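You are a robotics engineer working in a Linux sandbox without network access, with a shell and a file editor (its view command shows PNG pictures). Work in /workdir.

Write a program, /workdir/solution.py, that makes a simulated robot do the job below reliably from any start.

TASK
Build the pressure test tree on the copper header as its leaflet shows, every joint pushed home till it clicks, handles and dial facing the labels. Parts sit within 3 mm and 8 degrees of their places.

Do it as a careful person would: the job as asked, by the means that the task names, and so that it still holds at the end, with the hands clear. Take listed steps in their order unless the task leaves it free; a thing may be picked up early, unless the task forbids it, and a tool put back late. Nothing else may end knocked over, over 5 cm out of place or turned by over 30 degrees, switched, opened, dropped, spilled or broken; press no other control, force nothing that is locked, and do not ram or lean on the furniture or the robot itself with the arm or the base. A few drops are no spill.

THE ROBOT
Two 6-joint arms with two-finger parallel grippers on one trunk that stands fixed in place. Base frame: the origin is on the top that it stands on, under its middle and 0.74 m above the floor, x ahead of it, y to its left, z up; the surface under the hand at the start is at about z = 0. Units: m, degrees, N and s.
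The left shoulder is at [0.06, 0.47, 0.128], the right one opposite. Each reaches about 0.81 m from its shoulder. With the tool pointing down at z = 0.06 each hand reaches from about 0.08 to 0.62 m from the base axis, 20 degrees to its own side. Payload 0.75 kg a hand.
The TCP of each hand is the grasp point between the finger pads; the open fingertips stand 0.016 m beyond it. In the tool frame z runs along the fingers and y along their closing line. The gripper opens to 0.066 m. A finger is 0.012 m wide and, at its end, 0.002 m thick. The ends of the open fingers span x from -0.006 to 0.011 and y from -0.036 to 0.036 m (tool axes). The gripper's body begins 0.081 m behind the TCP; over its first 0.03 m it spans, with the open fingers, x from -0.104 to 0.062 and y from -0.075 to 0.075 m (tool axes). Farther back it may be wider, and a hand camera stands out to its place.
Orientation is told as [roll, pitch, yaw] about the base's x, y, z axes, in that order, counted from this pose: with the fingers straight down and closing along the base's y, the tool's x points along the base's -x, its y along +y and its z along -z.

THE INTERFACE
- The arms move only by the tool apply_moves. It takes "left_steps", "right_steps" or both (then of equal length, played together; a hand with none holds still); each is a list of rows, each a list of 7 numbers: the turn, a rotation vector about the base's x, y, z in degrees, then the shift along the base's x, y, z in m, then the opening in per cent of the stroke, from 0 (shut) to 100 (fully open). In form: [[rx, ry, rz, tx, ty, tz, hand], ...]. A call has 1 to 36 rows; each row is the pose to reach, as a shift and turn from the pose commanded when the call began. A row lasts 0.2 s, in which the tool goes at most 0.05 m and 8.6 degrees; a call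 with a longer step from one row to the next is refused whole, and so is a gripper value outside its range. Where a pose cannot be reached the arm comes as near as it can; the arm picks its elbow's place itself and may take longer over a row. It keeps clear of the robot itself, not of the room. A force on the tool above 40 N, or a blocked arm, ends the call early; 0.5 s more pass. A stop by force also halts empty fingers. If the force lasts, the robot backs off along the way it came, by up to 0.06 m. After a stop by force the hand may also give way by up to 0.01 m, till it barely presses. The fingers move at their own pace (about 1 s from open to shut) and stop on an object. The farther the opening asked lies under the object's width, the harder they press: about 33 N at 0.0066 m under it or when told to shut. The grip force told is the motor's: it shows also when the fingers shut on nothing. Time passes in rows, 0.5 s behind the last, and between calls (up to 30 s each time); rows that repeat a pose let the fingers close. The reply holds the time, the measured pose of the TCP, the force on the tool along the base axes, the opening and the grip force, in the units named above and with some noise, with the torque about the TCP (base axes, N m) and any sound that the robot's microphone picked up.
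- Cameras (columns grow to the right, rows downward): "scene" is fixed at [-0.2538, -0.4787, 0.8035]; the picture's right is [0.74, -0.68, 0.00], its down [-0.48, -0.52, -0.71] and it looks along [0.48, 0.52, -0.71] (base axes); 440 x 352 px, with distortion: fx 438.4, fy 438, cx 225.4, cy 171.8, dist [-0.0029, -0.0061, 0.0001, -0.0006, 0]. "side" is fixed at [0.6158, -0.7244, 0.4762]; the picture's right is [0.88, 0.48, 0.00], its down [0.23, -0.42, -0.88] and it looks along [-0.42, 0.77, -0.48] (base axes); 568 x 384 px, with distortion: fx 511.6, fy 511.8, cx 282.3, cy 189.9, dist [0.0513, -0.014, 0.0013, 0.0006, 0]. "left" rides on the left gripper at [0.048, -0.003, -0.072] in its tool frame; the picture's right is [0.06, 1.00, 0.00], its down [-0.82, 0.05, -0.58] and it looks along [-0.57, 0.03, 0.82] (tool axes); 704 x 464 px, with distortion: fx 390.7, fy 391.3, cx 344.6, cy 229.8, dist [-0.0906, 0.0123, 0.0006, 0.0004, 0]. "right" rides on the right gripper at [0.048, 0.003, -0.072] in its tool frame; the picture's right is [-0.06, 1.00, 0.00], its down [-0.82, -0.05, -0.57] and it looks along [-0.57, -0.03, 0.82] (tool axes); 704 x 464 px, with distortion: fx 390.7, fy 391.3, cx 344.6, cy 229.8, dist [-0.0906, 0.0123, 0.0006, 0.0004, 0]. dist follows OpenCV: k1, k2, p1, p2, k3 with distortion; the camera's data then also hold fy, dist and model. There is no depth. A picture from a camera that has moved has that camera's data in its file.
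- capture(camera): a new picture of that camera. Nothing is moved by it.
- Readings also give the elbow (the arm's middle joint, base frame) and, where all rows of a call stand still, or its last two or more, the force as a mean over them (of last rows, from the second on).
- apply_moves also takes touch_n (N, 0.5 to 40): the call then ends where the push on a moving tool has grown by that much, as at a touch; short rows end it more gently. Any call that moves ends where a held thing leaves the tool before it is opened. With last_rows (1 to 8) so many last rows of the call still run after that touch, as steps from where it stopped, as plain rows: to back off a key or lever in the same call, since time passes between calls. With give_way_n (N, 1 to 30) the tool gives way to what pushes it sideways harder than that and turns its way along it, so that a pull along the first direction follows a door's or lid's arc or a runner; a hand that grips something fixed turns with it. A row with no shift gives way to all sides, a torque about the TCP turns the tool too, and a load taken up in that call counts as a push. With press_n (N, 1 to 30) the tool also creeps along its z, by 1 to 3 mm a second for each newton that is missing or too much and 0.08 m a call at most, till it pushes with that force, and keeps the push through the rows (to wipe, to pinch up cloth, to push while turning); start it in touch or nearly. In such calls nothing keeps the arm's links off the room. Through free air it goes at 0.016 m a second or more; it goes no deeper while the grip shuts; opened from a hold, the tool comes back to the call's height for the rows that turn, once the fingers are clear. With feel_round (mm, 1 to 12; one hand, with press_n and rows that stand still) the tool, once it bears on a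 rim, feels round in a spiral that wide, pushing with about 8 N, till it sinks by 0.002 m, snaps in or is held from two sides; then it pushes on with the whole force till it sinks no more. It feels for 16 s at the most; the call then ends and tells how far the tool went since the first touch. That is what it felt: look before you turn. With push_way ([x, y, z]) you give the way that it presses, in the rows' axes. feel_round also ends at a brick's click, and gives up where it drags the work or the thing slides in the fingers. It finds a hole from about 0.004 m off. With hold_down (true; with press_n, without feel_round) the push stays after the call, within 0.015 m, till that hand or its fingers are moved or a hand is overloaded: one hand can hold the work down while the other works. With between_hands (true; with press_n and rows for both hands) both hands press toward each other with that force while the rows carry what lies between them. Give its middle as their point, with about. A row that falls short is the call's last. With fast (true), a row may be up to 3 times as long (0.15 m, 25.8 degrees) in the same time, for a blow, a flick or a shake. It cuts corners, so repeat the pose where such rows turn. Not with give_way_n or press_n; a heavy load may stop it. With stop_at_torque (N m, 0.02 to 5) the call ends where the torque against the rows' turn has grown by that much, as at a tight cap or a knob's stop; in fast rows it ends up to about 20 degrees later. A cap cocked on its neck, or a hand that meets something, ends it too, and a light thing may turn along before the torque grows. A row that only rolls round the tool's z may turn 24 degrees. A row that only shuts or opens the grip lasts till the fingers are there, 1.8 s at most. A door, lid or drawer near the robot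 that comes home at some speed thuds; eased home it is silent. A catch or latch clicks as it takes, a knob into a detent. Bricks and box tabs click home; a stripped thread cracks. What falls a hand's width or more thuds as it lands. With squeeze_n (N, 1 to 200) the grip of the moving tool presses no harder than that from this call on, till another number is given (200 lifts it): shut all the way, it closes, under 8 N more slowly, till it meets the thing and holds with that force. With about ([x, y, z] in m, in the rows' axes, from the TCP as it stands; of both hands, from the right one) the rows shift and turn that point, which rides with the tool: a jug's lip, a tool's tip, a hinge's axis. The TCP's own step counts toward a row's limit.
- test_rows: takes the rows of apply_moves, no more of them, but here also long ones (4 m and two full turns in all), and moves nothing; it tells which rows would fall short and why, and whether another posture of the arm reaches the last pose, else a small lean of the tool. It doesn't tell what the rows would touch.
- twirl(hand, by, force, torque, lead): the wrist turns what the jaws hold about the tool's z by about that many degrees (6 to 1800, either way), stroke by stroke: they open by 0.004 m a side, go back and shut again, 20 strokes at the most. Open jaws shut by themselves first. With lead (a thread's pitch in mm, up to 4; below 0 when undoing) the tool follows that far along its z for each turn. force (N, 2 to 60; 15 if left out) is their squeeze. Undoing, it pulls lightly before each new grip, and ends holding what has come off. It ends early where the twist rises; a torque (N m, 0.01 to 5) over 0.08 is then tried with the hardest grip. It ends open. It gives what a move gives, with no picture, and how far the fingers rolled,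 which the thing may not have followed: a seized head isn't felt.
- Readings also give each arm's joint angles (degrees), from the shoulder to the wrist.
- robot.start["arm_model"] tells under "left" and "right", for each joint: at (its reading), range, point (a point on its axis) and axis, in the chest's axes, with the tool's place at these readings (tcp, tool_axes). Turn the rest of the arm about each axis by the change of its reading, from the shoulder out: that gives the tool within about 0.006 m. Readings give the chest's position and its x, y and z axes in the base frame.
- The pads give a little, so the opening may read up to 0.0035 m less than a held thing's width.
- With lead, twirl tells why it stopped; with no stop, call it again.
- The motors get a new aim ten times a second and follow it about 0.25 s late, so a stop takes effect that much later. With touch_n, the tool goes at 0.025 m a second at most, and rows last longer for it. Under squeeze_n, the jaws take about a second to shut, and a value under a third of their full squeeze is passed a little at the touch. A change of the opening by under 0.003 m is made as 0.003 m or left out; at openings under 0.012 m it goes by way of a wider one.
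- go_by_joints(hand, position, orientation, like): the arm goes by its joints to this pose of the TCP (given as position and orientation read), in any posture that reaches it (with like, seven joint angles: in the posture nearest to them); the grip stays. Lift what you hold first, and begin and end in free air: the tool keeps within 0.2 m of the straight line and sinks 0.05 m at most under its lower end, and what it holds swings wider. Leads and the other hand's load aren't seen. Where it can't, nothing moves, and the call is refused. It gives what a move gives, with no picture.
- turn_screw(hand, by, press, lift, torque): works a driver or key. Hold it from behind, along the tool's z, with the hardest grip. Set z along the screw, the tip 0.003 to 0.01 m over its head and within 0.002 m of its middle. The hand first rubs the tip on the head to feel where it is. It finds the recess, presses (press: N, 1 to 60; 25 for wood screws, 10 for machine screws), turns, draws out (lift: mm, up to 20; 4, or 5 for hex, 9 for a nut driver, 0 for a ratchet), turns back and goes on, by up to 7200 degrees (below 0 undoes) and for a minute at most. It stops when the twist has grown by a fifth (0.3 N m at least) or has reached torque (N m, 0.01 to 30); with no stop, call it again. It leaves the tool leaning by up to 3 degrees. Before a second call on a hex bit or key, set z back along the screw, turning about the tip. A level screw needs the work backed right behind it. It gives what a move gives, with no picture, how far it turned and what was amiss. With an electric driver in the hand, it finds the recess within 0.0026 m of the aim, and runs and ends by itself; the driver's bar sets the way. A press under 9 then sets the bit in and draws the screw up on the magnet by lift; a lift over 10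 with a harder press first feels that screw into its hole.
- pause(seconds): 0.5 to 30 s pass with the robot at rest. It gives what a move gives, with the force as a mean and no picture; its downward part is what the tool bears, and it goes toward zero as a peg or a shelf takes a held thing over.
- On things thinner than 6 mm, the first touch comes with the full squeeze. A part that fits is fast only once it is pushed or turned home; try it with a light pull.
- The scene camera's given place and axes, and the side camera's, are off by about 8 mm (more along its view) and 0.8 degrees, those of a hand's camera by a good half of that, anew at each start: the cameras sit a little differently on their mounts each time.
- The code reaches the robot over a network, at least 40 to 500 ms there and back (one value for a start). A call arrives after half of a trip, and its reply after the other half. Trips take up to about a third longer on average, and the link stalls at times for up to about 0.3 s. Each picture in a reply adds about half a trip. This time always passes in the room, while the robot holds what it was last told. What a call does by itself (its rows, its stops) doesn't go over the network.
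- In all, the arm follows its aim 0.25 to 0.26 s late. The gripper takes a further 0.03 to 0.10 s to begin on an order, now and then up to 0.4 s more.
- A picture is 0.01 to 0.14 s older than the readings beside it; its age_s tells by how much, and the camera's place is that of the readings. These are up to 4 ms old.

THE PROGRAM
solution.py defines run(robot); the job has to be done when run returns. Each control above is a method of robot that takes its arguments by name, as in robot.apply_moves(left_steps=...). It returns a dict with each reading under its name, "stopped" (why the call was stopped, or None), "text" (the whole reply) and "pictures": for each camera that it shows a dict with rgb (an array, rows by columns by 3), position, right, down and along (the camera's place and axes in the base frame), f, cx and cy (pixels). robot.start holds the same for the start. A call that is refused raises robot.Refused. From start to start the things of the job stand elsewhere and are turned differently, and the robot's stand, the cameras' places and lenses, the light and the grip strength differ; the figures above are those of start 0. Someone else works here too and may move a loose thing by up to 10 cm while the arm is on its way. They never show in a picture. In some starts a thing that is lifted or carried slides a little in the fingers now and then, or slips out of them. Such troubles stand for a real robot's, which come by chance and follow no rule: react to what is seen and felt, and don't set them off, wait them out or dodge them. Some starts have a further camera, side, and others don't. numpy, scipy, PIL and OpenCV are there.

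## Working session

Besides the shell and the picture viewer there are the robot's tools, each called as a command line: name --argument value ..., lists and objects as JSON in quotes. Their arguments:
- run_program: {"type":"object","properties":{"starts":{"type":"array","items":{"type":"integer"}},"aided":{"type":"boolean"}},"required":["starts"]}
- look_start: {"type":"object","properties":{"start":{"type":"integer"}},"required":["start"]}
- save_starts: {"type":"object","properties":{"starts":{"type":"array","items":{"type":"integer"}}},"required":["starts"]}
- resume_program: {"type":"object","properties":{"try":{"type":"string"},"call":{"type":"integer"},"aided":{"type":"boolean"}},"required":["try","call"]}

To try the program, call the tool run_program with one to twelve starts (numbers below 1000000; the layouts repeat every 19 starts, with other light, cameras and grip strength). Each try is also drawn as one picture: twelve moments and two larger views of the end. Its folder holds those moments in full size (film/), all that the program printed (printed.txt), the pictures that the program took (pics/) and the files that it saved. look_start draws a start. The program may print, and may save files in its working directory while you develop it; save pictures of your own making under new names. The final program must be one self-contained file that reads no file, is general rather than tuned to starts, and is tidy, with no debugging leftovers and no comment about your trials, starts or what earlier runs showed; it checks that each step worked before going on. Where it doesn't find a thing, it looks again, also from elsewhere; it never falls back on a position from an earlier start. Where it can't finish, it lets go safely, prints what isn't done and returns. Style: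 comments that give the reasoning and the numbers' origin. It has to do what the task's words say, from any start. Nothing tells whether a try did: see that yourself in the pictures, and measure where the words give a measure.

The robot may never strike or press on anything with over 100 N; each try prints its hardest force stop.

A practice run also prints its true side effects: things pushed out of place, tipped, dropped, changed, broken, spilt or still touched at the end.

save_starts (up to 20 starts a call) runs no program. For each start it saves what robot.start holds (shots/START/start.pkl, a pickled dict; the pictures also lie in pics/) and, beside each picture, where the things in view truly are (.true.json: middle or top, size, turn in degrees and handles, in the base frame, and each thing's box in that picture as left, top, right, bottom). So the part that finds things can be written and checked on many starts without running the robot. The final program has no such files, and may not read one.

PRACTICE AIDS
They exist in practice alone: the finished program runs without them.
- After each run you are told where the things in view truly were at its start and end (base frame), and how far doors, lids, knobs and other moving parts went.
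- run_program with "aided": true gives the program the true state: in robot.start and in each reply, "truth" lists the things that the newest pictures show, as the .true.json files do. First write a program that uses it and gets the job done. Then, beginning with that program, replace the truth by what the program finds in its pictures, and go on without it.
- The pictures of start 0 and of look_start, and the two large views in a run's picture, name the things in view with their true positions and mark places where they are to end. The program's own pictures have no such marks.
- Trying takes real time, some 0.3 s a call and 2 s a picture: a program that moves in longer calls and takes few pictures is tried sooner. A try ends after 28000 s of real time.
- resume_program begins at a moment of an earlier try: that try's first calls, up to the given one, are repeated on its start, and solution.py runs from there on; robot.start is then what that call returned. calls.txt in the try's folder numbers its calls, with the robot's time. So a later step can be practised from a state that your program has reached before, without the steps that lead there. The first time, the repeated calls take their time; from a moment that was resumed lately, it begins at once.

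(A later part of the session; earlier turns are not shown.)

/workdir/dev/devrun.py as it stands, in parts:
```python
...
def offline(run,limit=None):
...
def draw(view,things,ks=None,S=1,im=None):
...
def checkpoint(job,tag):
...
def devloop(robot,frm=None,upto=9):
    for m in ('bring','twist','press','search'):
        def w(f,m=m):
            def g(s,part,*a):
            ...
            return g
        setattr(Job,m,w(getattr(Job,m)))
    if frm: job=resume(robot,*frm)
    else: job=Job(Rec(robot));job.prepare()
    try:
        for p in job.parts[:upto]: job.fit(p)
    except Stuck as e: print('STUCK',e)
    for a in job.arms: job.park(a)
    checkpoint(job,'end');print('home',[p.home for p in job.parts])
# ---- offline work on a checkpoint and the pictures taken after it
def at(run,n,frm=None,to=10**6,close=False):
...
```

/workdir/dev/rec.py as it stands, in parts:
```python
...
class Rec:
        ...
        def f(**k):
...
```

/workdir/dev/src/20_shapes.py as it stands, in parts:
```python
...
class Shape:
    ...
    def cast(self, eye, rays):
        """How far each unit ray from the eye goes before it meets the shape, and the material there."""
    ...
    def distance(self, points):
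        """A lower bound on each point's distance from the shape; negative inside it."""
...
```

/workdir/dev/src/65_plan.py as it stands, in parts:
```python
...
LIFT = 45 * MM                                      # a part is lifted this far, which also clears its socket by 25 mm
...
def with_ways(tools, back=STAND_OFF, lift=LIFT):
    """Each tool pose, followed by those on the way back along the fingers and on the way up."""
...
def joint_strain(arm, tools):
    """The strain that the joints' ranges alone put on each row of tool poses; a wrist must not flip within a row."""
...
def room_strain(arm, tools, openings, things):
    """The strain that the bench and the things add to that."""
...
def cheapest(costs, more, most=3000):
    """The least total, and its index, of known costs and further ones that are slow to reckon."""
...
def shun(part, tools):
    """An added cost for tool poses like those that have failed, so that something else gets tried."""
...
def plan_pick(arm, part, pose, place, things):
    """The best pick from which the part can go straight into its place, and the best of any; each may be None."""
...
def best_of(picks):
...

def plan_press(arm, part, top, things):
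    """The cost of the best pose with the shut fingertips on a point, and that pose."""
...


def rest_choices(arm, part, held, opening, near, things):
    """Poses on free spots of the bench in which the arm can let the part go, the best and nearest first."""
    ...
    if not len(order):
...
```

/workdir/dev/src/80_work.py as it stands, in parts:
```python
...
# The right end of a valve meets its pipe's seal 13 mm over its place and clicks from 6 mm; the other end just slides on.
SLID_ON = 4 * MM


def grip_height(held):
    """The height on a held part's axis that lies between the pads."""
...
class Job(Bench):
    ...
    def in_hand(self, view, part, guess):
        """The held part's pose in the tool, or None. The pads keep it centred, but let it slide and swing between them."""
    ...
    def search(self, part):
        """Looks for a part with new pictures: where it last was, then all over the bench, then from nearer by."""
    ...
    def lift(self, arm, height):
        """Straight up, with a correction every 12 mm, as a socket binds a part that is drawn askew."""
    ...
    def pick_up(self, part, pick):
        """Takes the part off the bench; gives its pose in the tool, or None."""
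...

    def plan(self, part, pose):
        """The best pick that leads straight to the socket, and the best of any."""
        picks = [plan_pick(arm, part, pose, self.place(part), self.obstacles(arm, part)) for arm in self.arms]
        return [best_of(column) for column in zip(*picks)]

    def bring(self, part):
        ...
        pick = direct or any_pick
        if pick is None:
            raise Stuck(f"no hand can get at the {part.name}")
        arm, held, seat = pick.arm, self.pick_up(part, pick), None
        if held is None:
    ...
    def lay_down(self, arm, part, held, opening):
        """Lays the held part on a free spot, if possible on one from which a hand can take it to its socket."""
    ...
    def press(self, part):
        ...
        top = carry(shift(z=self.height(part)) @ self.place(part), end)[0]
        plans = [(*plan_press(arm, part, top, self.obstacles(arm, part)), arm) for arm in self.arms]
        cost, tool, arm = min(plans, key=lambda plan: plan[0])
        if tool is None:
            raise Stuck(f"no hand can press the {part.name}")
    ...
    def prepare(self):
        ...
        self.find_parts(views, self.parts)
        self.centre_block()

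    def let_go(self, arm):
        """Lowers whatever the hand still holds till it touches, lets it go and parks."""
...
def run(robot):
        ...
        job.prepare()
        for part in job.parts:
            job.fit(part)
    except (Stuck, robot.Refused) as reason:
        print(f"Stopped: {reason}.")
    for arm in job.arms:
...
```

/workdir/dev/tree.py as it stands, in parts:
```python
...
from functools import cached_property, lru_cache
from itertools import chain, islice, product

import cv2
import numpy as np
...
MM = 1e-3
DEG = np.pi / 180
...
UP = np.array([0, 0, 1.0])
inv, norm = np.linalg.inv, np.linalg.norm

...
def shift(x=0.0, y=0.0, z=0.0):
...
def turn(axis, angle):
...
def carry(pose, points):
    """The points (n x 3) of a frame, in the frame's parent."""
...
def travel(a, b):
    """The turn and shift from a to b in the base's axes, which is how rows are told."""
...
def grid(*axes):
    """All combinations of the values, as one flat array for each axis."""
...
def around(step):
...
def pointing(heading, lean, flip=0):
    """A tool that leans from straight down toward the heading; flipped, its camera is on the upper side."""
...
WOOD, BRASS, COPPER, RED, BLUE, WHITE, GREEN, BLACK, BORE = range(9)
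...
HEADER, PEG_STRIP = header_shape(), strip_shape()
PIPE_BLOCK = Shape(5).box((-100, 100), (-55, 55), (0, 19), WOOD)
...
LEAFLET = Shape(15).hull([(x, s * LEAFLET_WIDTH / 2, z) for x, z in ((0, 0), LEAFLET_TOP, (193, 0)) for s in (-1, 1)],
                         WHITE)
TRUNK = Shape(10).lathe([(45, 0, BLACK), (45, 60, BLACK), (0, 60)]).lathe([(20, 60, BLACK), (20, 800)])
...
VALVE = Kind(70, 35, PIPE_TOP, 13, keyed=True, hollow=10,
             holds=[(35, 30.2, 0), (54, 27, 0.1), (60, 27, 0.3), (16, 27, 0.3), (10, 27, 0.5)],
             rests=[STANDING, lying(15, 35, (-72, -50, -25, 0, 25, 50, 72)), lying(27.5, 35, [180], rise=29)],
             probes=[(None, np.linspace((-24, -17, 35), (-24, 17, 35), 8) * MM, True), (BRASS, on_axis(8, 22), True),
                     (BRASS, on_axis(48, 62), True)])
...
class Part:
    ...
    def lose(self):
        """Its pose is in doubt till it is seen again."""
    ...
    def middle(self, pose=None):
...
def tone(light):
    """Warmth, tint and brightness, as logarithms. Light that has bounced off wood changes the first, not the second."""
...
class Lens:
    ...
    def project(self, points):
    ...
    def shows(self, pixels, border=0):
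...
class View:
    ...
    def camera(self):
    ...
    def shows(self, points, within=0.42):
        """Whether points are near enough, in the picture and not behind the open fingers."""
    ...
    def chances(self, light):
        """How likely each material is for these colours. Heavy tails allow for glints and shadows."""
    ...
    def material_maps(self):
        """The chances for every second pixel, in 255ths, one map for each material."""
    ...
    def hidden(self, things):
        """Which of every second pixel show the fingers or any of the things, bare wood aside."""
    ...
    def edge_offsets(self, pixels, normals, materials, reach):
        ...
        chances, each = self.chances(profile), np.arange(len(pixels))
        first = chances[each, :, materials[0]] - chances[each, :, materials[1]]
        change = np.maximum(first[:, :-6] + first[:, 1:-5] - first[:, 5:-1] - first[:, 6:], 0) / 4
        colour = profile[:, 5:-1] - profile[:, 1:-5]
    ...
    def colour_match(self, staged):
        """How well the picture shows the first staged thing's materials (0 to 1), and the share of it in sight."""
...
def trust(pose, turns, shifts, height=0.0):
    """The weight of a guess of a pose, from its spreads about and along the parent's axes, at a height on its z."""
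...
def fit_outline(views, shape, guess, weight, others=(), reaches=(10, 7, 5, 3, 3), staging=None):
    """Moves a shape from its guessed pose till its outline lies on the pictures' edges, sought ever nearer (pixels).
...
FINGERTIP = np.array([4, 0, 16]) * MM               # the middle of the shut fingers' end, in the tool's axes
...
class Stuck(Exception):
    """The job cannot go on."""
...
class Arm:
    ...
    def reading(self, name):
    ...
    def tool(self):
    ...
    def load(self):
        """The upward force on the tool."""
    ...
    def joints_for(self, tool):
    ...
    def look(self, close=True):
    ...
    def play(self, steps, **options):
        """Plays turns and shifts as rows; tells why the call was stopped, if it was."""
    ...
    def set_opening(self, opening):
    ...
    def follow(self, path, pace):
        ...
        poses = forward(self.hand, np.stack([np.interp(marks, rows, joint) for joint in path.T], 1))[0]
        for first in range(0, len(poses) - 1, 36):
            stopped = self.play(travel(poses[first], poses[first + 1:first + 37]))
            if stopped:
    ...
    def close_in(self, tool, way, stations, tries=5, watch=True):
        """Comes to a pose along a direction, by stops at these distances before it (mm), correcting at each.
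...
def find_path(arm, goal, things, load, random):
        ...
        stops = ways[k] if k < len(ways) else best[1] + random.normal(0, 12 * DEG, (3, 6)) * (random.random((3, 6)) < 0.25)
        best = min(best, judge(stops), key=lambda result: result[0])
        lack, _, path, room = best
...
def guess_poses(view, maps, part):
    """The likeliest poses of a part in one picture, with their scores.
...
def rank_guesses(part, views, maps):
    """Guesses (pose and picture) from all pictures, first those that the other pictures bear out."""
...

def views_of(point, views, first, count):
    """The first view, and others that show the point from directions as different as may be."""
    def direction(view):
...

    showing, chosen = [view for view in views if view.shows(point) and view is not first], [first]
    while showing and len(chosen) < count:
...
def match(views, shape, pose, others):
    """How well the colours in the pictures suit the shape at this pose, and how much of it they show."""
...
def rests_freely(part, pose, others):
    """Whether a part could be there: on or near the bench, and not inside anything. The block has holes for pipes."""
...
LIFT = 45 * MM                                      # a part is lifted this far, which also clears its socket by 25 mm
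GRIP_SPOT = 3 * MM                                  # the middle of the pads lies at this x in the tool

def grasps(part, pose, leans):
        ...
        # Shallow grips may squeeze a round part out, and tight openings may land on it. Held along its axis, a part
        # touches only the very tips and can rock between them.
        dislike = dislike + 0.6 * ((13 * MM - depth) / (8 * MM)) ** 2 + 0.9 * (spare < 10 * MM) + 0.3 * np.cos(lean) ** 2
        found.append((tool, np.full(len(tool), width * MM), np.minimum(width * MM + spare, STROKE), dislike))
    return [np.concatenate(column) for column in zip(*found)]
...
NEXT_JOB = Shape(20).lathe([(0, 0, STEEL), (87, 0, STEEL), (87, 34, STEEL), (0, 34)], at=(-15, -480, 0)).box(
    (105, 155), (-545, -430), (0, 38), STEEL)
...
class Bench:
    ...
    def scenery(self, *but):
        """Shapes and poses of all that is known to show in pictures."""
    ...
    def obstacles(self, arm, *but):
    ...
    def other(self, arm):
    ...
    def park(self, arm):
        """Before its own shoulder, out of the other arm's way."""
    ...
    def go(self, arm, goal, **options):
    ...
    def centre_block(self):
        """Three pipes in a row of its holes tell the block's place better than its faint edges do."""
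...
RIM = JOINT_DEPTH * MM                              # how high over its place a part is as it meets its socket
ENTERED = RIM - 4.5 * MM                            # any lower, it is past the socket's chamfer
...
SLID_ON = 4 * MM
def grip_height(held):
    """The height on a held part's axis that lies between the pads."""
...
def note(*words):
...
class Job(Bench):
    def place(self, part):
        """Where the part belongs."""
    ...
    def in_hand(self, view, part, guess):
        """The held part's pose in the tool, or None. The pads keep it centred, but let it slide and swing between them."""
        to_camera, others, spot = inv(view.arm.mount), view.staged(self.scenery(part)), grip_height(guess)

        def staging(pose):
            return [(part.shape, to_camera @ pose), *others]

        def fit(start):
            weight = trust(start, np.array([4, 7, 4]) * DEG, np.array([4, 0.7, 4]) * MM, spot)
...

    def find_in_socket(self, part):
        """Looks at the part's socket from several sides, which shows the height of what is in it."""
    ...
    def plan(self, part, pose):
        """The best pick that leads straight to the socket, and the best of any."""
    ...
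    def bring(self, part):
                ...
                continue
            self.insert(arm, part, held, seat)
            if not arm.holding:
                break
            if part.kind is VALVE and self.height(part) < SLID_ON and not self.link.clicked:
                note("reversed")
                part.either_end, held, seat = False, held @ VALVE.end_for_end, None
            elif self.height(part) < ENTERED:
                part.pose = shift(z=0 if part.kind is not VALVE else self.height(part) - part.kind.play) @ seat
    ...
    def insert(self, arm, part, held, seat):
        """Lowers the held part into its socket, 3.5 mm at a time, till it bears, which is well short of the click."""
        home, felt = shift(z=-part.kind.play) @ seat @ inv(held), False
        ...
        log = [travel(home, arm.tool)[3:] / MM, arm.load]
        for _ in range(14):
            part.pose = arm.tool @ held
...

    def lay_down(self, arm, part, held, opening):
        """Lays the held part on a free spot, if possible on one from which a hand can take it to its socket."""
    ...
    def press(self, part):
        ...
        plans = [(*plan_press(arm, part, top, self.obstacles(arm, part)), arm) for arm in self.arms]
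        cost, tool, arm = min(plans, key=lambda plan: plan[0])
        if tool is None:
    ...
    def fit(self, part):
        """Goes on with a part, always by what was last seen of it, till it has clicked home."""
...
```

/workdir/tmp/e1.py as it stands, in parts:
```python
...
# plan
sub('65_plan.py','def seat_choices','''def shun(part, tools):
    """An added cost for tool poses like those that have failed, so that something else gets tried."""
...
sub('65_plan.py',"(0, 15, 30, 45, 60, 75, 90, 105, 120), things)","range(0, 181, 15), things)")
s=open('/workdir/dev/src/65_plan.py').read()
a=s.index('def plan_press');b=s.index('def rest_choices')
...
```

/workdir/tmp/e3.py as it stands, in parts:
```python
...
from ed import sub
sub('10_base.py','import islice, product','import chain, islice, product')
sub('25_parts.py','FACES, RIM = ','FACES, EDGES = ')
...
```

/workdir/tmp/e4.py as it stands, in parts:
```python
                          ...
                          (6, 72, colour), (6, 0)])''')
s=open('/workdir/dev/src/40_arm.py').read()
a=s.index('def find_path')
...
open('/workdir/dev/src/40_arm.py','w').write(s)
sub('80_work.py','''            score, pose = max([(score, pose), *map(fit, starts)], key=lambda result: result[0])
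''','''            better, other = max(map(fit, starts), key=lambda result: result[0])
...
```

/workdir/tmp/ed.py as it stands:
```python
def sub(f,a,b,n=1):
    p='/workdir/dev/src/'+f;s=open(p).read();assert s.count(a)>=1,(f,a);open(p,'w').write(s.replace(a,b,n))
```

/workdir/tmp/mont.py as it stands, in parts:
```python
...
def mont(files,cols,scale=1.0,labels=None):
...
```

View /workdir/tmp/m.png

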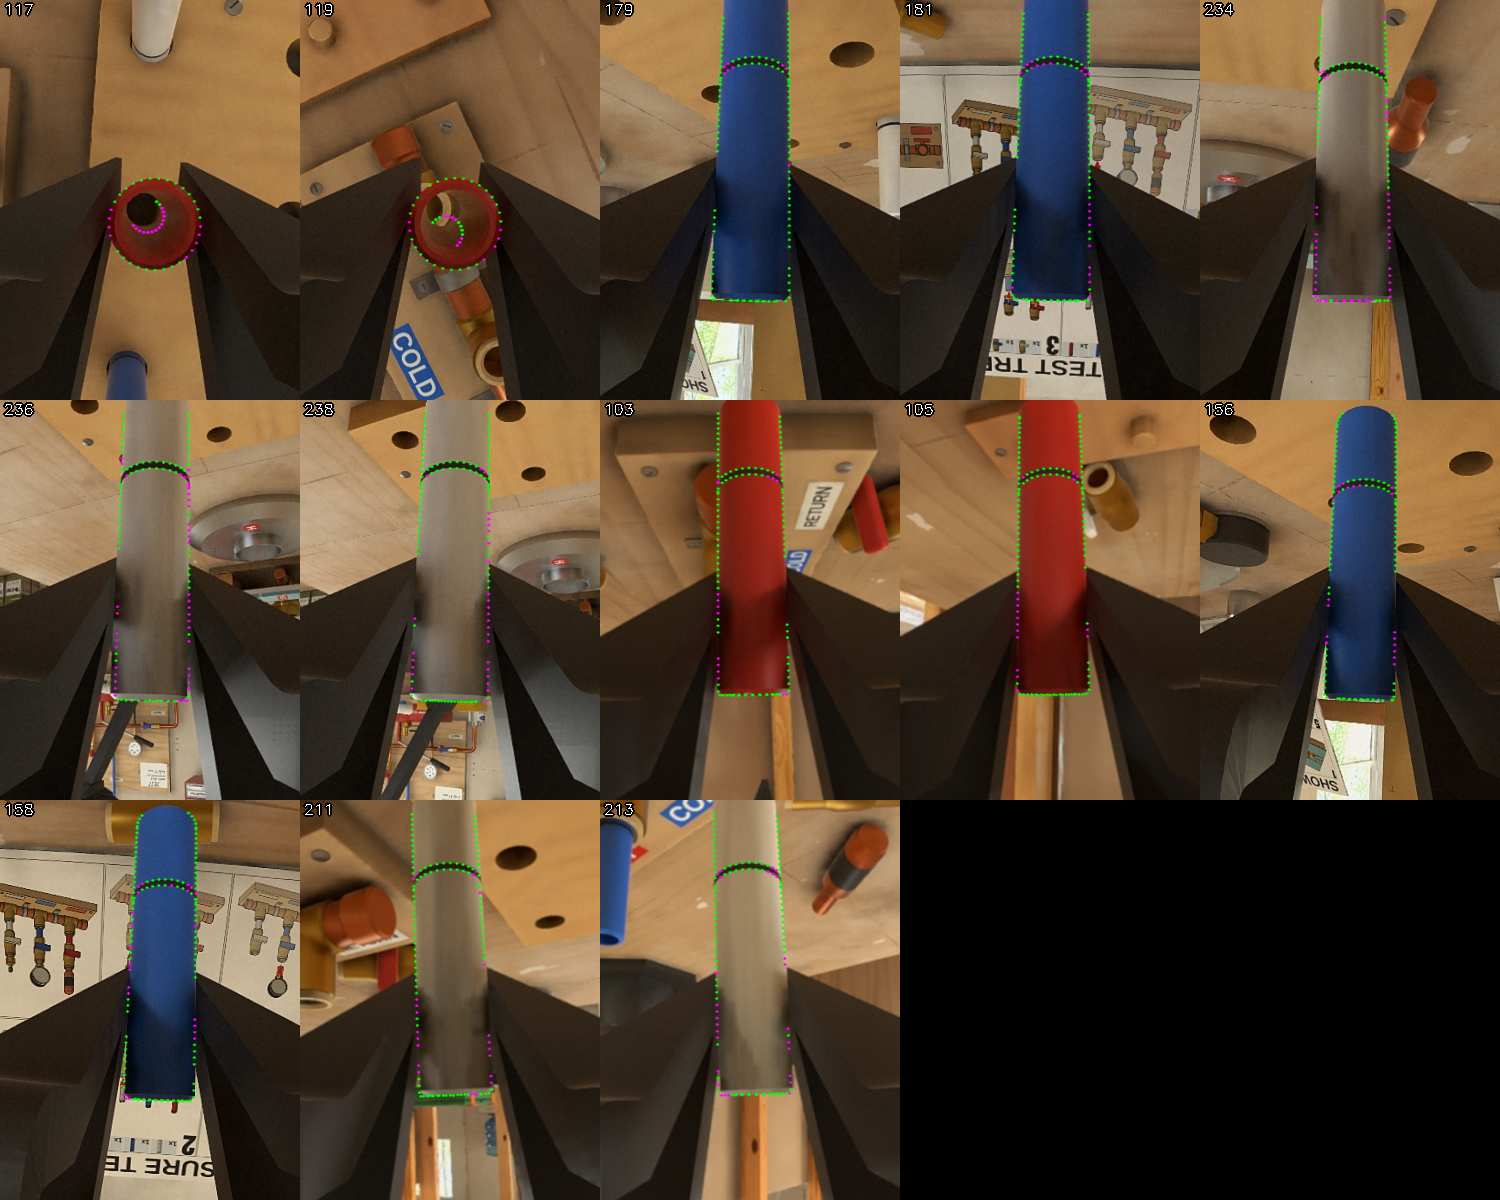

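```bash
cd /workdir; export OMP_NUM_THREADS=1 OPENBLAS_NUM_THREADS=1; cat > tmp/e5.py <<'E'
import sys;sys.path.insert(0,'/workdir/tmp')
from ed import sub
s=open('/workdir/dev/src/80_work.py').read()
a=s.index('        def fit(start):');b=s.index('    def find_in_socket')
s=s[:a]+'''        def fit(swing, slide):
            start = pivot @ turn(Y, swing * DEG) @ inv(pivot) @ guess @ shift(z=slide * MM)
            weight = trust(start, np.array([4, 7, 4]) * DEG, np.array([4, 0.7, 4]) * MM, spot)
            weight[2, :] = weight[:, 2] = 0
            weight[2, 2] = (10 * DEG) ** -2
            pose, _, found, length = fit_outline([view], part.shape, start, weight, (), (12, 9, 6, 4, 3, 3), staging)
            score = found * np.sqrt(view.colour_match(staging(pose))[0]) * (length > 25)
            # A part seldom moves in the fingers, so it takes a clearly longer match of outlines to say that it has.
            return score * length / (1.15 if swing or slide else 1), score, pose

        fits = [fit(0, slide) for slide in (0, -7, 7, -14, 14)]
        if max(fits, key=first)[1] < 0.45:
            fits += [fit(swing, slide) for swing in (-40, -20, 20, 40) for slide in (-10, 0, 10)]
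        _, score, pose = max(fits, key=first)
        note("  in hand", travel(guess, pose), score)
        return pose if score > 0.28 else None

'''+s[b:]
s=s.replace('''grip_height(guess)

        def staging''','''grip_height(guess)
        pivot = shift(*carry(guess, [[0, 0, spot]])[0])

        def staging''')
s=s.replace('key=lambda result: result[0]','key=first').replace('key=lambda plan: plan[0]','key=first')
open('/workdir/dev/src/80_work.py','w').write(s)
sub('40_arm.py','key=lambda result: result[0]','key=first')
sub('10_base.py','inv, norm = np.linalg.inv, np.linalg.norm','inv, norm, first = np.linalg.inv, np.linalg.norm, itemgetter(0)')
sub('10_base.py','from itertools import chain, islice, product\n','from itertools import chain, islice, product\nfrom operator import itemgetter\n')
sub('40_arm.py','''        for first in range(0, len(poses) - 1, 36):
            stopped = self.play(travel(poses[first], poses[first + 1:first + 37]))''','''        for k in range(0, len(poses) - 1, 36):
            stopped = self.play(travel(poses[k], poses[k + 1:k + 37]))''')
sub('30_vision.py',"first = chances[each, :, materials[0]]","behind = chances[each, :, materials[0]]")
sub('30_vision.py',"first[:, :-6] + first[:, 1:-5] - first[:, 5:-1] - first[:, 6:]","behind[:, :-6] + behind[:, 1:-5] - behind[:, 5:-1] - behind[:, 6:]")
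sub('60_search.py',"def views_of(point, views, first, count):\n    \"\"\"The first view,","def views_of(point, views, given, count):\n    \"\"\"The given view,")
sub('60_search.py',"view is not first], [first]","view is not given], [given]")
sub('65_plan.py','''        # touches only the very tips and can rock between them.
        dislike = dislike + 0.6 * ((13 * MM - depth) / (8 * MM)) ** 2 + 0.9 * (spare < 10 * MM) + 0.3 * np.cos(lean) ** 2
''','''        # touches only the very tips and can rock between them. Seen end on, it hides how it leans.
        dislike = (dislike + 0.6 * ((13 * MM - depth) / (8 * MM)) ** 2 + 0.9 * (spare < 10 * MM) + 0.3 * np.cos(lean) ** 2
                   + 0.6 * (tool[:, Z, :3] @ SIGHT_LINE) ** 4)
''')
sub('65_plan.py',"GRIP_SPOT = ","SIGHT_LINE = np.array([-0.5, 0, 0.866])             # from the camera to the pads, in the tool's axes\nGRIP_SPOT = ")
# lower till it bears, before letting go
sub('80_work.py','''        """Lowers the held part into its socket, 3.5 mm at a time, till it bears, which is well short of the click."""''',
'''        """Lowers the held part into its socket in small steps; tells whether it came to bear, well short of the click."""''')
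s=open('/workdir/dev/src/80_work.py').read()
a=s.index('        for _ in range(14):');b=s.index('    def lay_down')
s=s[:a]+'''        for _ in range(20):
            part.pose = arm.tool @ held
            height = self.height(part)
            if height < (SLID_ON if part.kind is VALVE else -5 * MM) or not arm.holding or self.link.clicked:
                break
            if arm.load < bearing:
                arm.close_in(shift(z=height - (3.5 if height > 6 * MM else 2) * MM) @ home, -UP, (), tries=1)
            elif ENTERED < height < RIM + 8 * MM and not felt:      # it stands on the rim
                arm.play(np.zeros((3, 6)), press_n=6, feel_round=5, push_way=[0, 0, -1])
                felt = True
                log.append("felt")
            else:
                break
            log.append("%.1f/%.0f" % (travel(home, arm.tool)[5] / MM, arm.load))
        note("  insert", *log, travel(home, arm.tool), arm.reading("wrist_force"))
        return arm.load >= bearing or self.link.clicked

'''+s[b:]
s=s.replace('''            self.insert(arm, part, held, seat)
            if not arm.holding:
                break
            if part.kind is VALVE and self.height(part) < SLID_ON and not self.link.clicked:''','''            bears = self.insert(arm, part, held, seat)
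            if not arm.holding:
                break
            if part.kind is VALVE and self.height(part) < SLID_ON and not bears:''').replace("            elif self.height(part) < ENTERED:","            elif bears and self.height(part) < ENTERED:")
open('/workdir/dev/src/80_work.py','w').write(s)
E
python tmp/e5.py; sh dev/build.sh; grep -n "first" dev/tree.py | grep -v '#\|"""\|key=first' ; python tmp/h1.py 023_start21 022_start20
```

```text
3:The arms read their own pose some degrees wrong, so the program first calibrates them on the header with the hand
23:inv, norm, first = np.linalg.inv, np.linalg.norm, itemgetter(0)
1100:    Each way in which it can rest is tried at every heading, wherever the colour of its first probes shows.
023_start21 117 red pipe 0 [ 2.1  2.6 -1.2] 0.31 [ 1.6  2.5 -1.8] 0.31 [ 1.5  2.7 -0.6] 0.30 [ 1.6  2.4 -1.4] 0.31 [ 1.9  2.8 -2.6] 0.36
023_start21 119 red pipe 2 [-0.3  0.  -1.4] 0.43 [-0.3 -0.  -2.1] 0.44 None None [-0.3  0.8 -1.3] 0.40
023_start21 179 blue pipe 2 [3.5 1.3 1. ] 0.88 [3.5 1.3 1.1] 0.88 [3.4 1.4 1.2] 0.87 [3.5 1.3 1. ] 0.88 [3.5 1.3 1. ] 0.88
023_start21 181 blue pipe 2 [ 3.   3.4 -0.1] 0.81 [ 3.   3.4 -0.2] 0.78 [ 2.9  3.4 -0.1] 0.80 [ 3.   3.4 -0.1] 0.81 [ 2.9  3.4 -0.1] 0.78
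023_start21 234 white pipe 2 [ 2.4  2.1 -0.2] 0.44 [ 2.4  1.7 -0.4] 0.44 [ 2.5  2.1 -0.2] 0.44 [ 2.3  1.8 -0.4] 0.45 [ 2.5  1.9 -0.3] 0.43
023_start21 236 white pipe 4 [ 1.4  2.4 -1. ] 0.44 [ 1.3  2.2 -1.2] 0.44 [ 1.4  2.5 -1. ] 0.47 [ 1.5  2.3 -1.1] 0.43 [ 1.4  2.7 -0.9] 0.47
023_start21 238 white pipe 1 [ 1.   3.2 -0.5] 0.57 [ 1.   3.1 -0.6] 0.57 [ 1.   3.2 -0.6] 0.57 [ 1.   3.1 -0.6] 0.57 [ 1.   3.2 -0.6] 0.58
022_start20 103 red pipe 1 [ 0.3 -1.1 -1.2] 0.82 [ 0.3 -1.  -1.2] 0.84 [ 0.4 -1.2 -1.1] 0.80 [ 0.3 -0.9 -1.3] 0.84 [ 0.3 -0.9 -1.3] 0.84
022_start20 105 red pipe 2 [ 4.4 -1.  -0.1] 0.82 [ 4.4 -0.9 -0.1] 0.82 [ 4.4 -1.  -0. ] 0.82 [ 4.4 -0.9 -0.1] 0.84 [ 4.3 -0.9 -0.1] 0.82
022_start20 156 blue pipe 2 [ 0.4 -3.9 -2.7] 0.79 [ 0.5 -4.  -2.8] 0.81 [ 0.1 -3.6 -2.4] 0.77 [ 0.4 -3.9 -2.9] 0.79 [ 0.5 -3.9 -2.8] 0.80
022_start20 158 blue pipe 2 [ 2.3 -3.3 -0.8] 0.78 [ 2.2 -3.3 -0.8] 0.77 [ 2.2 -3.3 -0.8] 0.76 [ 2.2 -3.3 -0.8] 0.80 [ 2.1 -3.3 -0.8] 0.75
022_start20 211 white pipe 1 [-0.2 -2.1 -1.3] 0.48 [-0.3 -2.1 -1.4] 0.48 [-0.2 -2.1 -1.2] 0.48 [-0.2 -2.1 -1.3] 0.48 [-0.2 -2.1 -1.3] 0.48
022_start20 213 white pipe 3 [ 0.9 -1.6 -0.6] 0.53 [ 0.8 -1.6 -0.7] 0.53 [ 1.  -1.7 -0.5] 0.53 [ 0.8 -1.5 -0.7] 0.55 [ 1.  -1.8 -0.5] 0.53
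```

```bash
cd /workdir; export OMP_NUM_THREADS=1 OPENBLAS_NUM_THREADS=1; cat > tmp/t6.py <<'E'
import sys; sys.path.insert(0,'/workdir/dev');sys.path.insert(0,'/workdir/tmp')
from devrun import *
from mont import mont
def found(run):
    job,views,truth=offline(run);f,b,poses=pickle.load(open(f'/workdir/runs/{run}/found.pkl','rb'))
    G={'trunk':TRUNK,'header':HEADER,'block':PIPE_BLOCK,'strip':PEG_STRIP,'leaflet':LEAFLET}
    job.fixtures={k:(G[k],v[1]) for k,v in f.items()};job.bounds=b[:4]+[(NEXT_JOB,job.header)]
    for p,q in zip(job.parts,poses): p.pose=q
    return job,views,truth
if __name__=='__main__':
  ims=[]
  for run,k in (('016_start8',5),('017_start24',8),('017_start25',8),('017_start29',7),('017_start20',7),('017_start31',6)):
    job,views,truth=found(run);p=job.parts[k];out=[]
    for j in range(k+1):
        if j in (0,3,4,5,6,7,8) or j==k:
            d,a=job.plan(p,p.pose);out.append(f'{j}:{d and round(d.cost,1)}/{a and round(a.cost,1)}')
        q=job.parts[j]
        if j<k: q.pose=job.place(q);q.seated=q.home=True
    print(run,p.name,p.middle()-job.header[:3,3],*out,flush=True)
    v=min((v for v in views if v.shows(p.middle())),key=lambda v:norm(p.middle()-v.camera[:3,3])/abs(v.camera[2,2])+norm(v.lens.project(carry(inv(v.camera),[p.middle()]))[0]-[352,150])/2000)
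    ims.append(draw(v,[(p.shape,p.pose)]))
  cv2.imwrite('tmp/m.png',mont(ims,3,.7))
E
python tmp/t6.py
```

```text
016_start8 white valve [ 0.08 -0.03  0.01] 0:1.3/0.5 3:4.1/3.8 4:4.1/3.8 5:None/None
017_start24 nipple [-0.08 -0.06  0.01] 0:3.6/3.5 3:3.9/3.7 4:3.9/3.7 5:None/None 6:None/None 7:None/None 8:None/None
017_start25 nipple [-0.08 -0.06  0.01] 0:5.4/5.3 3:None/None 4:None/None 5:None/None 6:None/None 7:None/None 8:None/None
017_start29 gauge [0.08 0.01 0.01] 0:None/3.8 3:None/None 4:None/None 5:None/None 6:None/None 7:None/None
017_start20 gauge [-0.   -0.37  0.01] 0:3.2/1.5 3:3.2/1.5 4:3.2/1.5 5:3.2/1.5 6:4.6/1.5 7:4.6/1.5
017_start31 arrestor [0.07 0.03 0.01] 0:0.7/0.7 3:2.7/1.3 4:3.4/1.6 5:3.4/1.6 6:3.4/1.6
```

View /workdir/tmp/m.png

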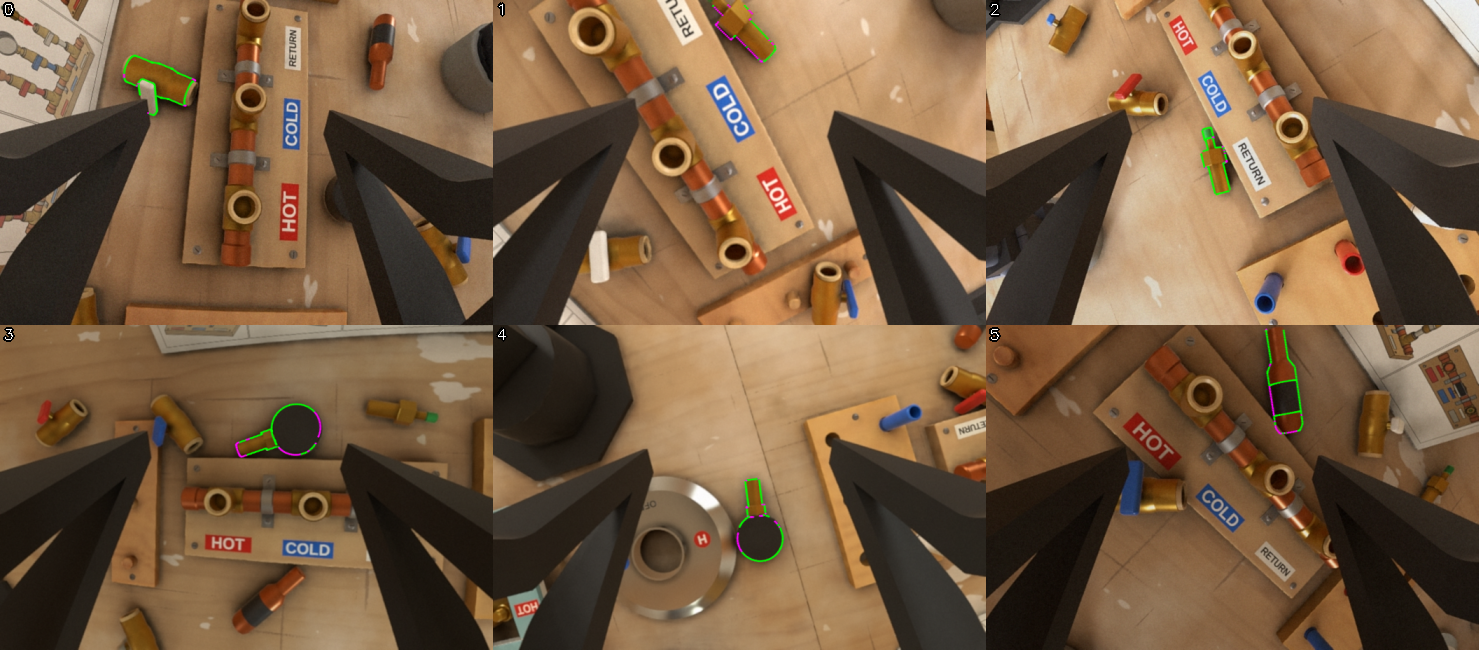

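```bash
cd /workdir; export OMP_NUM_THREADS=1 OPENBLAS_NUM_THREADS=1; cat > tmp/e6.py <<'E'
import sys;sys.path.insert(0,'/workdir/tmp')
from ed import sub
s=open('/workdir/dev/src/65_plan.py').read()
a=s.index('def plan_press');b=s.index('def rest_choices')
s=s[:a]+'''def plan_touch(arm, part, point, stroke, things):
    """The cost of the best pose from which the shut fingertips, set on a point, can make a stroke; and that pose."""
    heading, lean, roll = grid(around(30), np.array([0, 8, 16, 24, 32, 45]) * DEG, around(30))
    tools = shift(*point) @ pointing(heading, lean) @ turn(Z, roll) @ shift(*-FINGERTIP)
    ways = with_ways(tools)
    ways[:, 1] = shift(*stroke) @ tools
    costs = (lean / (25 * DEG)) ** 2 + 0.1 * abs(arm.joints_for(tools)[:, 5]) + shun(part, tools) + joint_strain(arm, ways)
    cost, k = cheapest(costs, lambda k: room_strain(arm, ways[k], 0, things))
    return cost, None if k is None else tools[k]


'''+s[b:]
open('/workdir/dev/src/65_plan.py','w').write(s)
sub('80_work.py','''        plans = [(*plan_press(arm, part, top, self.obstacles(arm, part)), arm) for arm in self.arms]
        cost, tool, arm = min(plans, key=first)
''','''        cost, tool, arm = self.touch(part, top, -UP * (part.kind.play + part.kind.hollow))
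''')
sub('80_work.py','''    def plan(self, part, pose):
        """The best pick that leads straight to the socket, and the best of any."""
        picks = [plan_pick(arm, part, pose, self.place(part), self.obstacles(arm, part)) for arm in self.arms]
        return [best_of(column) for column in zip(*picks)]
''','''    def plan(self, part, pose, early=False):
        """The best pick that leads straight to the socket, and the best of any: when it is the part's turn, or early."""
        built = [] if early else [other for other in self.parts[:self.parts.index(part)] if not other.home]
        stacks = [(other.shape, self.place(other), False, 0) for other in built]
        picks = [plan_pick(arm, part, pose, self.place(part), self.obstacles(arm, part, *built) + stacks) for arm in self.arms]
        return [best_of(column) for column in zip(*picks)]

    def touch(self, part, point, stroke):
        """Cost, tool pose and arm of the best way to make a stroke with the shut fingertips."""
        return min(((*plan_touch(arm, part, point, stroke, self.obstacles(arm, part)), arm) for arm in self.arms), key=first)

    def drag(self, part):
        """Draws a part that no hand can get round a little way into the open, with the shut fingertips on its top."""
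        skin, others, options = carry(part.pose, part.shape.skin), self.scenery(part), []
        spots = carry(part.pose, np.outer([0.2, 0.5, 0.8], UP) * part.kind.length) + UP * 0.1
        spots[:, Z] -= [part.shape.cast(carry(inv(part.pose), [spot])[0], -part.pose[Z:Z + 1, :3])[0][0] for spot in spots]
        for strokes, stroke in product((1, 2.5), turn(Z, around(45))[:, :3, X] * DRAG):
            free = all(shape.distance(carry(inv(pose), skin + stroke)).min() > 0 for shape, pose in others)
            pick = free and self.plan(part, shift(*strokes * stroke) @ part.pose, early=True)[1]
            for spot in spots[np.isfinite(spots[:, Z])] if pick else ():
                cost, tool, arm = self.touch(part, spot, stroke)
                options.append((pick.cost + cost + strokes + norm(spot - part.middle()) / DRAG, tool, arm, stroke))
        cost, tool, arm, stroke = min(options, key=first, default=[np.inf] * 4)
        if cost == np.inf:
            raise Stuck(f"no hand can get at the {part.name}")
        note("drag", arm.hand, cost, stroke / MM, np.arccos(-tool[Z, Z]) / DEG)
        part.missed.append(tool)
        arm.set_opening(0)
        if self.go(arm, arm.joints_for(shift(z=LIFT) @ tool)):
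            arm.close_in(tool, -UP, (28, 18, 10, 4))
            arm.play(np.zeros((4, 6)), press_n=3, push_way=[0, 0, -1])
            note("  on top", travel(tool, arm.tool), arm.reading("wrist_force"))
            arm.play(np.outer(np.linspace(0.1, 1, 10), np.r_[0, 0, 0, 1.2 * stroke]), press_n=2, push_way=[0, 0, -1])
            note("  dragged", travel(tool, arm.tool), arm.reading("wrist_force"))
            self.lift(arm, LIFT)
            part.lose()

    def set_aside(self, part):
        """Moves a part into the open beforehand, if the stacks that come before it would bar the way to it."""
        for _ in range(6):
            if part.pose is None:
                self.search(part)
            later = self.plan(part, part.pose)[1]
            if later and later.cost < TIGHT:
                return
            now = self.plan(part, part.pose, early=True)[1]
            if later and (not now or later.cost < now.cost + 1):
                return
            if not now:
                self.drag(part)
            elif (held := self.pick_up(part, now)) is not None:
                seen = self.in_hand(now.arm.look(), part, held)
                self.lay_down(now.arm, part, held if seen is None else seen, now.opening)
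''')
sub('80_work.py','''        if pick is None:
            raise Stuck(f"no hand can get at the {part.name}")
        arm, held''','''        if pick is None:
            return self.drag(part)
        arm, held''')
sub('80_work.py',"SLID_ON = 4 * MM\n","SLID_ON = 4 * MM\nDRAG = 20 * MM\nTIGHT = 2.5                                         # a pick costs this much with about two clearances at their least\n")
sub('80_work.py',"        self.centre_block()\n","        self.centre_block()\n")
sub('80_work.py',"""        for part in job.parts:
            job.fit(part)""","""        for part in job.parts:
            job.set_aside(part)
        for part in job.parts:
            job.fit(part)""")
s=open('/workdir/dev/devrun.py').read()
s=s.replace("for m in ('bring','twist','press','search'):","for m in ('bring','twist','press','search','drag'):")
s=s.replace('''    else: job=Job(Rec(robot));job.prepare()
    try:
''','''    else: job=Job(Rec(robot))
    try:
        if not frm: job.prepare();checkpoint(job,'prepared');print('header',job.header[:2,3]/MM,'missing',[p.name for p in job.parts if p.pose is None])
        if not any(p.home for p in job.parts):
            for p in job.parts: job.set_aside(p)
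''')
s=s.replace("    for a in job.arms: job.park(a)\n","    for a in job.arms: job.let_go(a)\n")
open('/workdir/dev/devrun.py','w').write(s)
E
python tmp/e6.py; sh dev/build.sh; cat > solution.py <<'E'
import sys; sys.path.insert(0,'/workdir/dev')
from devrun import *
def run(robot): devloop(robot,('023_start21',274),3)
E
grep -n "^274\|^273" runs/023_start21/calls.txt
```

```text
273:273 522.1 s apply_moves
274:274 522.3 s capture
```

resume_program --try "023_start21" --call 274 --aided true

```text
start 21: the program ran to its end; ended at 896 s after 182 calls; force stops 0; side effects: none; picture: runs/024_start21/film.png
truly, at the start (base frame, m): red riser pipe middle [0.29, 0.008, 0.036], turned -90.0 degrees; red push-fit valve middle [0.399, 0.439, 0.02], turned -164.0 degrees; hammer arrestor middle [0.408, -0.128, 0.013], turned -176.0 degrees; blue riser pipe middle [0.22, 0.008, 0.036], turned -90.0 degrees; blue push-fit valve middle [0.078, 0.21, 0.02], turned 138.0 degrees; test gauge middle [0.168, 0.143, 0.011], turned -49.0 degrees; white riser pipe middle [0.36, 0.008, 0.036], turned -90.0 degrees; white push-fit valve middle [0.106, 0.277, 0.02], turned -169.0 degrees; air fill nipple middle [0.421, 0.088, 0.011], turned -44.0 degrees; pressure test tree leaflet middle [0.589, 0.2, 0.133], turned -90.0 degrees; shower trim plate middle [0.285, -0.28, 0.017], turned -90.0 degrees; shower lever middle [0.43, -0.288, 0.018], turned 180.0 degrees
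truly, at the end (base frame, m): red riser pipe middle [0.3, 0.285, 0.083], turned -28.0 degrees; red push-fit valve middle [0.399, 0.439, 0.02], turned -164.0 degrees; hammer arrestor middle [0.408, -0.128, 0.013], turned -176.0 degrees; blue riser pipe middle [0.3, 0.2, 0.083], turned -60.0 degrees; blue push-fit valve middle [0.078, 0.21, 0.02], turned 138.0 degrees; test gauge middle [0.168, 0.143, 0.011], turned -49.0 degrees; white riser pipe middle [0.409, 0.213, 0.008], turned -27.0 degrees; white push-fit valve middle [0.106, 0.277, 0.02], turned -169.0 degrees; air fill nipple middle [0.421, 0.088, 0.011], turned -44.0 degrees; shower trim plate middle [0.285, -0.28, 0.017], turned -90.0 degrees; shower lever middle [0.43, -0.288, 0.018], turned 180.0 degrees; chrome sleeve middle [0.368, -0.7, 0.025], turned -90.0 degrees; shower valve leaflet middle [0.589, -0.52, 0.133], turned -90.0 degrees; pressure test tree leaflet middle [0.589, 0.2, 0.133], turned -90.0 degrees
== bring white pipe: call 274 t=522 cpu=1
== drag white pipe: call 274 t=522 cpu=1
drag left 3.23 [-14.1 -14.1 0.0] 8.00
  on top [-0.1 -0.6 0.0 1.8 -0.8 -0.4] [0.9 0.3 5.7]
  dragged [0.5 -0.4 -0.1 -16.6 -14.1 -2.2] [-1.0 2.1 0.2]
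   truth ([0.22, 0.159, 0.008], -6.0, 90) seated False home False
   truth ([0.22, 0.159, 0.008], -6.0, 90) seated False home False
== search white pipe: call 288 t=552 cpu=5
   truth ([0.22, 0.159, 0.008], -6.0, 90) seated False home False
== bring white pipe: call 299 t=581 cpu=6
== drag white pipe: call 299 t=581 cpu=7
drag left 3.02 [-14.1 -14.1 0.0] 0.00
  on top [-0.3 -0.2 -0.2 -0.5 0.3 0.1] [-0.2 0.5 3.3]
  dragged [-0.1 -0.3 0.4 -14.3 -11.8 0.0] [-0.5 5.3 4.1]
   truth ([0.215, 0.152, 0.008], 174.0, 90) seated False home False
   truth ([0.215, 0.152, 0.008], 174.0, 90) seated False home False
== search white pipe: call 313 t=618 cpu=12
   truth ([0.215, 0.152, 0.008], 174.0, 90) seated False home False
== bring white pipe: call 324 t=636 cpu=13
pick white pipe left 4.24 [-11.0 0.3 57.0] 90.00 [65.7 15.3 112.0 1.1 53.1 -28.0]
  sight white pipe [1.0 -0.1 -0.4 -0.1 -0.5 0.2] 0.77 115 0.74
  sight white pipe [0.4 -0.0 0.2 -0.3 -0.3 0.4] 0.73 110 0.68
  at grasp [0.2 0.2 0.2 -0.7 0.4 0.3] [-2.5 3.6 6.1]
  grip 14.50 15.90
  in hand [-0.0 0.0 -0.4 -1.3 -0.9 -0.8] 0.88
laid [410.0 220.0 10.0] [0.0 0.0 0.1 0.6 -0.4 -0.0] [0.8 0.4 0.6]
   truth ([0.409, 0.213, 0.008], -27.0, 90) seated False home False
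== search white pipe: call 351 t=680 cpu=15
STUCK the white pipe was not found
== end: call 456 t=896 cpu=36
home [True, True, False, False, False, False, False, False, False]
```

```bash
cd /workdir; export OMP_NUM_THREADS=1 OPENBLAS_NUM_THREADS=1; cat > tmp/s1.py <<'E'
import sys; sys.path.insert(0,'/workdir/dev');sys.path.insert(0,'/workdir/tmp')
from devrun import *
from mont import mont
run,ck,to,name=sys.argv[1],int(sys.argv[2]),int(sys.argv[3]),sys.argv[4]
job,views,truth=at(run,ck,ck,to)
part=[p for p in job.parts if p.name==name][0];c=np.array(truth[name]['centre']);print(truth[name]['centre'],len(views))
others=job.scenery(part)
maps=[v.material_maps()*~v.hidden(others) for v in views]
G=rank_guesses(part,views,maps)
for guess,view in G[:12]:
    pose,_,found,_=fit_outline([view],part.shape,guess,trust(guess,9*DEG,6*MM,part.kind.middle),others)
    several=views_of(part.middle(pose),views,view,4)
    pose,_,f2,_=fit_outline(several,part.shape,pose,trust(pose,9*DEG,6*MM,part.kind.middle),others)
    print(view.call,(part.middle(guess)-c)/MM,(part.middle(pose)-c)/MM,round(found,2),round(f2,2),np.round(match(several,part.shape,pose,others),2),rests_freely(part,pose,others))
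ims=[];lab=[]
for v in views:
    if v.shows(c):
        u=v.lens.project(carry(inv(v.camera),[c]))[0].astype(int);im=np.pad(v.rgb[:,:,::-1],((120,120),(120,120),(0,0)))[u[1]:u[1]+240,u[0]:u[0]+240].copy();ims.append(im);lab.append(str(v.call))
cv2.imwrite('tmp/m.png',mont(ims[:12],6,1,lab))
E
python tmp/s1.py 024_start21 351 400 "white pipe"
```

```text
[0.409, 0.213, 0.008] 22
373 [  13.7 -162.6    0. ] [  15.12 -163.16   -5.89] 0.19 0.18 [0.54 3.52] False
360 [  64.54 -211.66    0.  ] [  64.48 -205.74  -10.01] 0.33 0.42 [0.88 3.87] False
356 [  54.98 -183.54    0.  ] [  62.07 -188.79   -8.01] 0.57 0.33 [0.88 3.61] False
375 [  17.77 -172.52    0.  ] [  15.37 -171.78   -6.72] 0.17 0.2 [0.53 3.88] False
394 [  68.51 -210.1     0.  ] [  64.69 -203.64   -8.56] 0.48 0.4 [0.89 3.84] False
390 [-190.73 -644.22    0.  ] [-189.57 -648.11    2.26] 0.32 0.2 [0.27 3.  ] True
373 [  54.86 -174.53    0.  ] [  60.53 -175.19   -8.25] 0.17 0.33 [0.88 3.84] False
399 [-189.54 -642.52    0.  ] [-189.28 -647.63    3.12] 0.25 0.2 [0.27 3.  ] True
386 [  59.12 -210.01    0.  ] [  65.42 -203.98   -5.43] 0.58 0.39 [0.86 4.  ] False
360 [  16.67 -152.28    0.  ] [  17.58 -152.87   -6.93] 0.25 0.28 [0.62 3.18] False
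354 [  52.9  -169.25    0.  ] [  59.83 -175.01   -7.17] 0.41 0.32 [0.87 3.84] False
379 [   9.62 -161.72    0.  ] [  15.31 -161.69  -10.14] 0.3 0.23 [0.57 3.43] False
```

View /workdir/tmp/m.png

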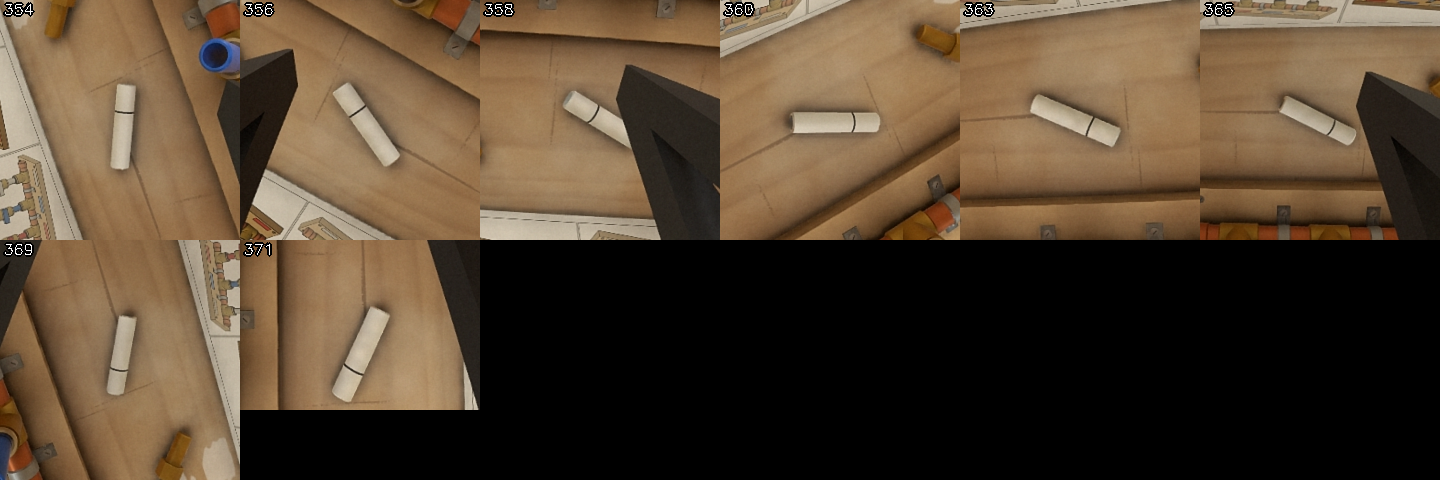

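```bash
cd /workdir; export OMP_NUM_THREADS=1 OPENBLAS_NUM_THREADS=1; cat > tmp/s2.py <<'E'
import sys; sys.path.insert(0,'/workdir/dev');sys.path.insert(0,'/workdir/tmp')
from devrun import *
from mont import mont
job,views,truth=at('024_start21',351,351,366)
part=job.parts[2];c=np.array(truth[part.name]['centre']);others=job.scenery(part)
print({k:v[1][:2,3] for k,v in job.fixtures.items()})
ims=[]
for v in views[:4]:
    m=v.material_maps();h=v.hidden(others)
    print(v.call,[(round(s,2),np.round((part.middle(p)-c)/MM)) for s,p in guess_poses(v,m*~h,part)])
    u=v.lens.project(carry(inv(v.camera),[c+[0,0,.008]]))[0].astype(int);print('  tone',tone(v.light[u[1],u[0]])-v.wood,v.wood)
    ims+=[v.rgb[::2,::2,::-1].copy(),np.dstack([m[WHITE],m[WHITE],h*np.uint8(120)])]
cv2.imwrite('tmp/m.png',mont(ims,4,1))
E
python tmp/s2.py
```

```text
{'trunk': array([0., 0.]), 'header': array([0.3, 0.2]), 'block': array([ 0.29, -0.02]), 'strip': array([0.29, 0.4 ]), 'leaflet': array([0.5 , 0.21])}
354 [(np.float64(0.91), array([-133.,  -48.,   28.])), (np.float64(0.87), array([-91., -45.,  28.])), (np.float64(0.87), array([  -4., -137.,   28.])), (np.float64(0.9), array([  57., -214.,    0.])), (np.float64(0.89), array([  53., -169.,    0.])), (np.float64(0.87), array([  35., -150.,    0.]))]
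  tone [-0.36 -0.03  0.23] [ 0.62 -0.02  5.02]
356 [(np.float64(0.92), array([-129.,  -45.,   28.])), (np.float64(0.92), array([-132.,   36.,   28.])), (np.float64(0.91), array([-177.,  128.,   28.])), (np.float64(0.97), array([  55., -184.,    0.])), (np.float64(0.96), array([  93., -218.,    0.])), (np.float64(0.92), array([  62., -196.,    0.]))]
  tone [-0.4  -0.03  0.23] [ 0.62 -0.02  5.04]
358 [(np.float64(0.95), array([   3., -149.,   28.])), (np.float64(0.93), array([ -40., -120.,   28.])), (np.float64(0.92), array([ 185., -244.,   28.])), (np.float64(0.95), array([ 82., -40.,   0.])), (np.float64(0.94), array([ 113., -226.,    0.])), (np.float64(0.94), array([ 82., -89.,   0.]))]
  tone [-0.41 -0.02  0.22] [ 0.62 -0.02  5.07]
360 [(np.float64(0.96), array([  27., -123.,   28.])), (np.float64(0.89), array([  71., -184.,   28.])), (np.float64(0.89), array([ 115., -264.,    0.])), (np.float64(0.88), array([  17., -152.,    0.])), (np.float64(0.88), array([  65., -212.,    0.]))]
  tone [-0.4  -0.02  0.2 ] [ 0.62 -0.02  5.07]
```

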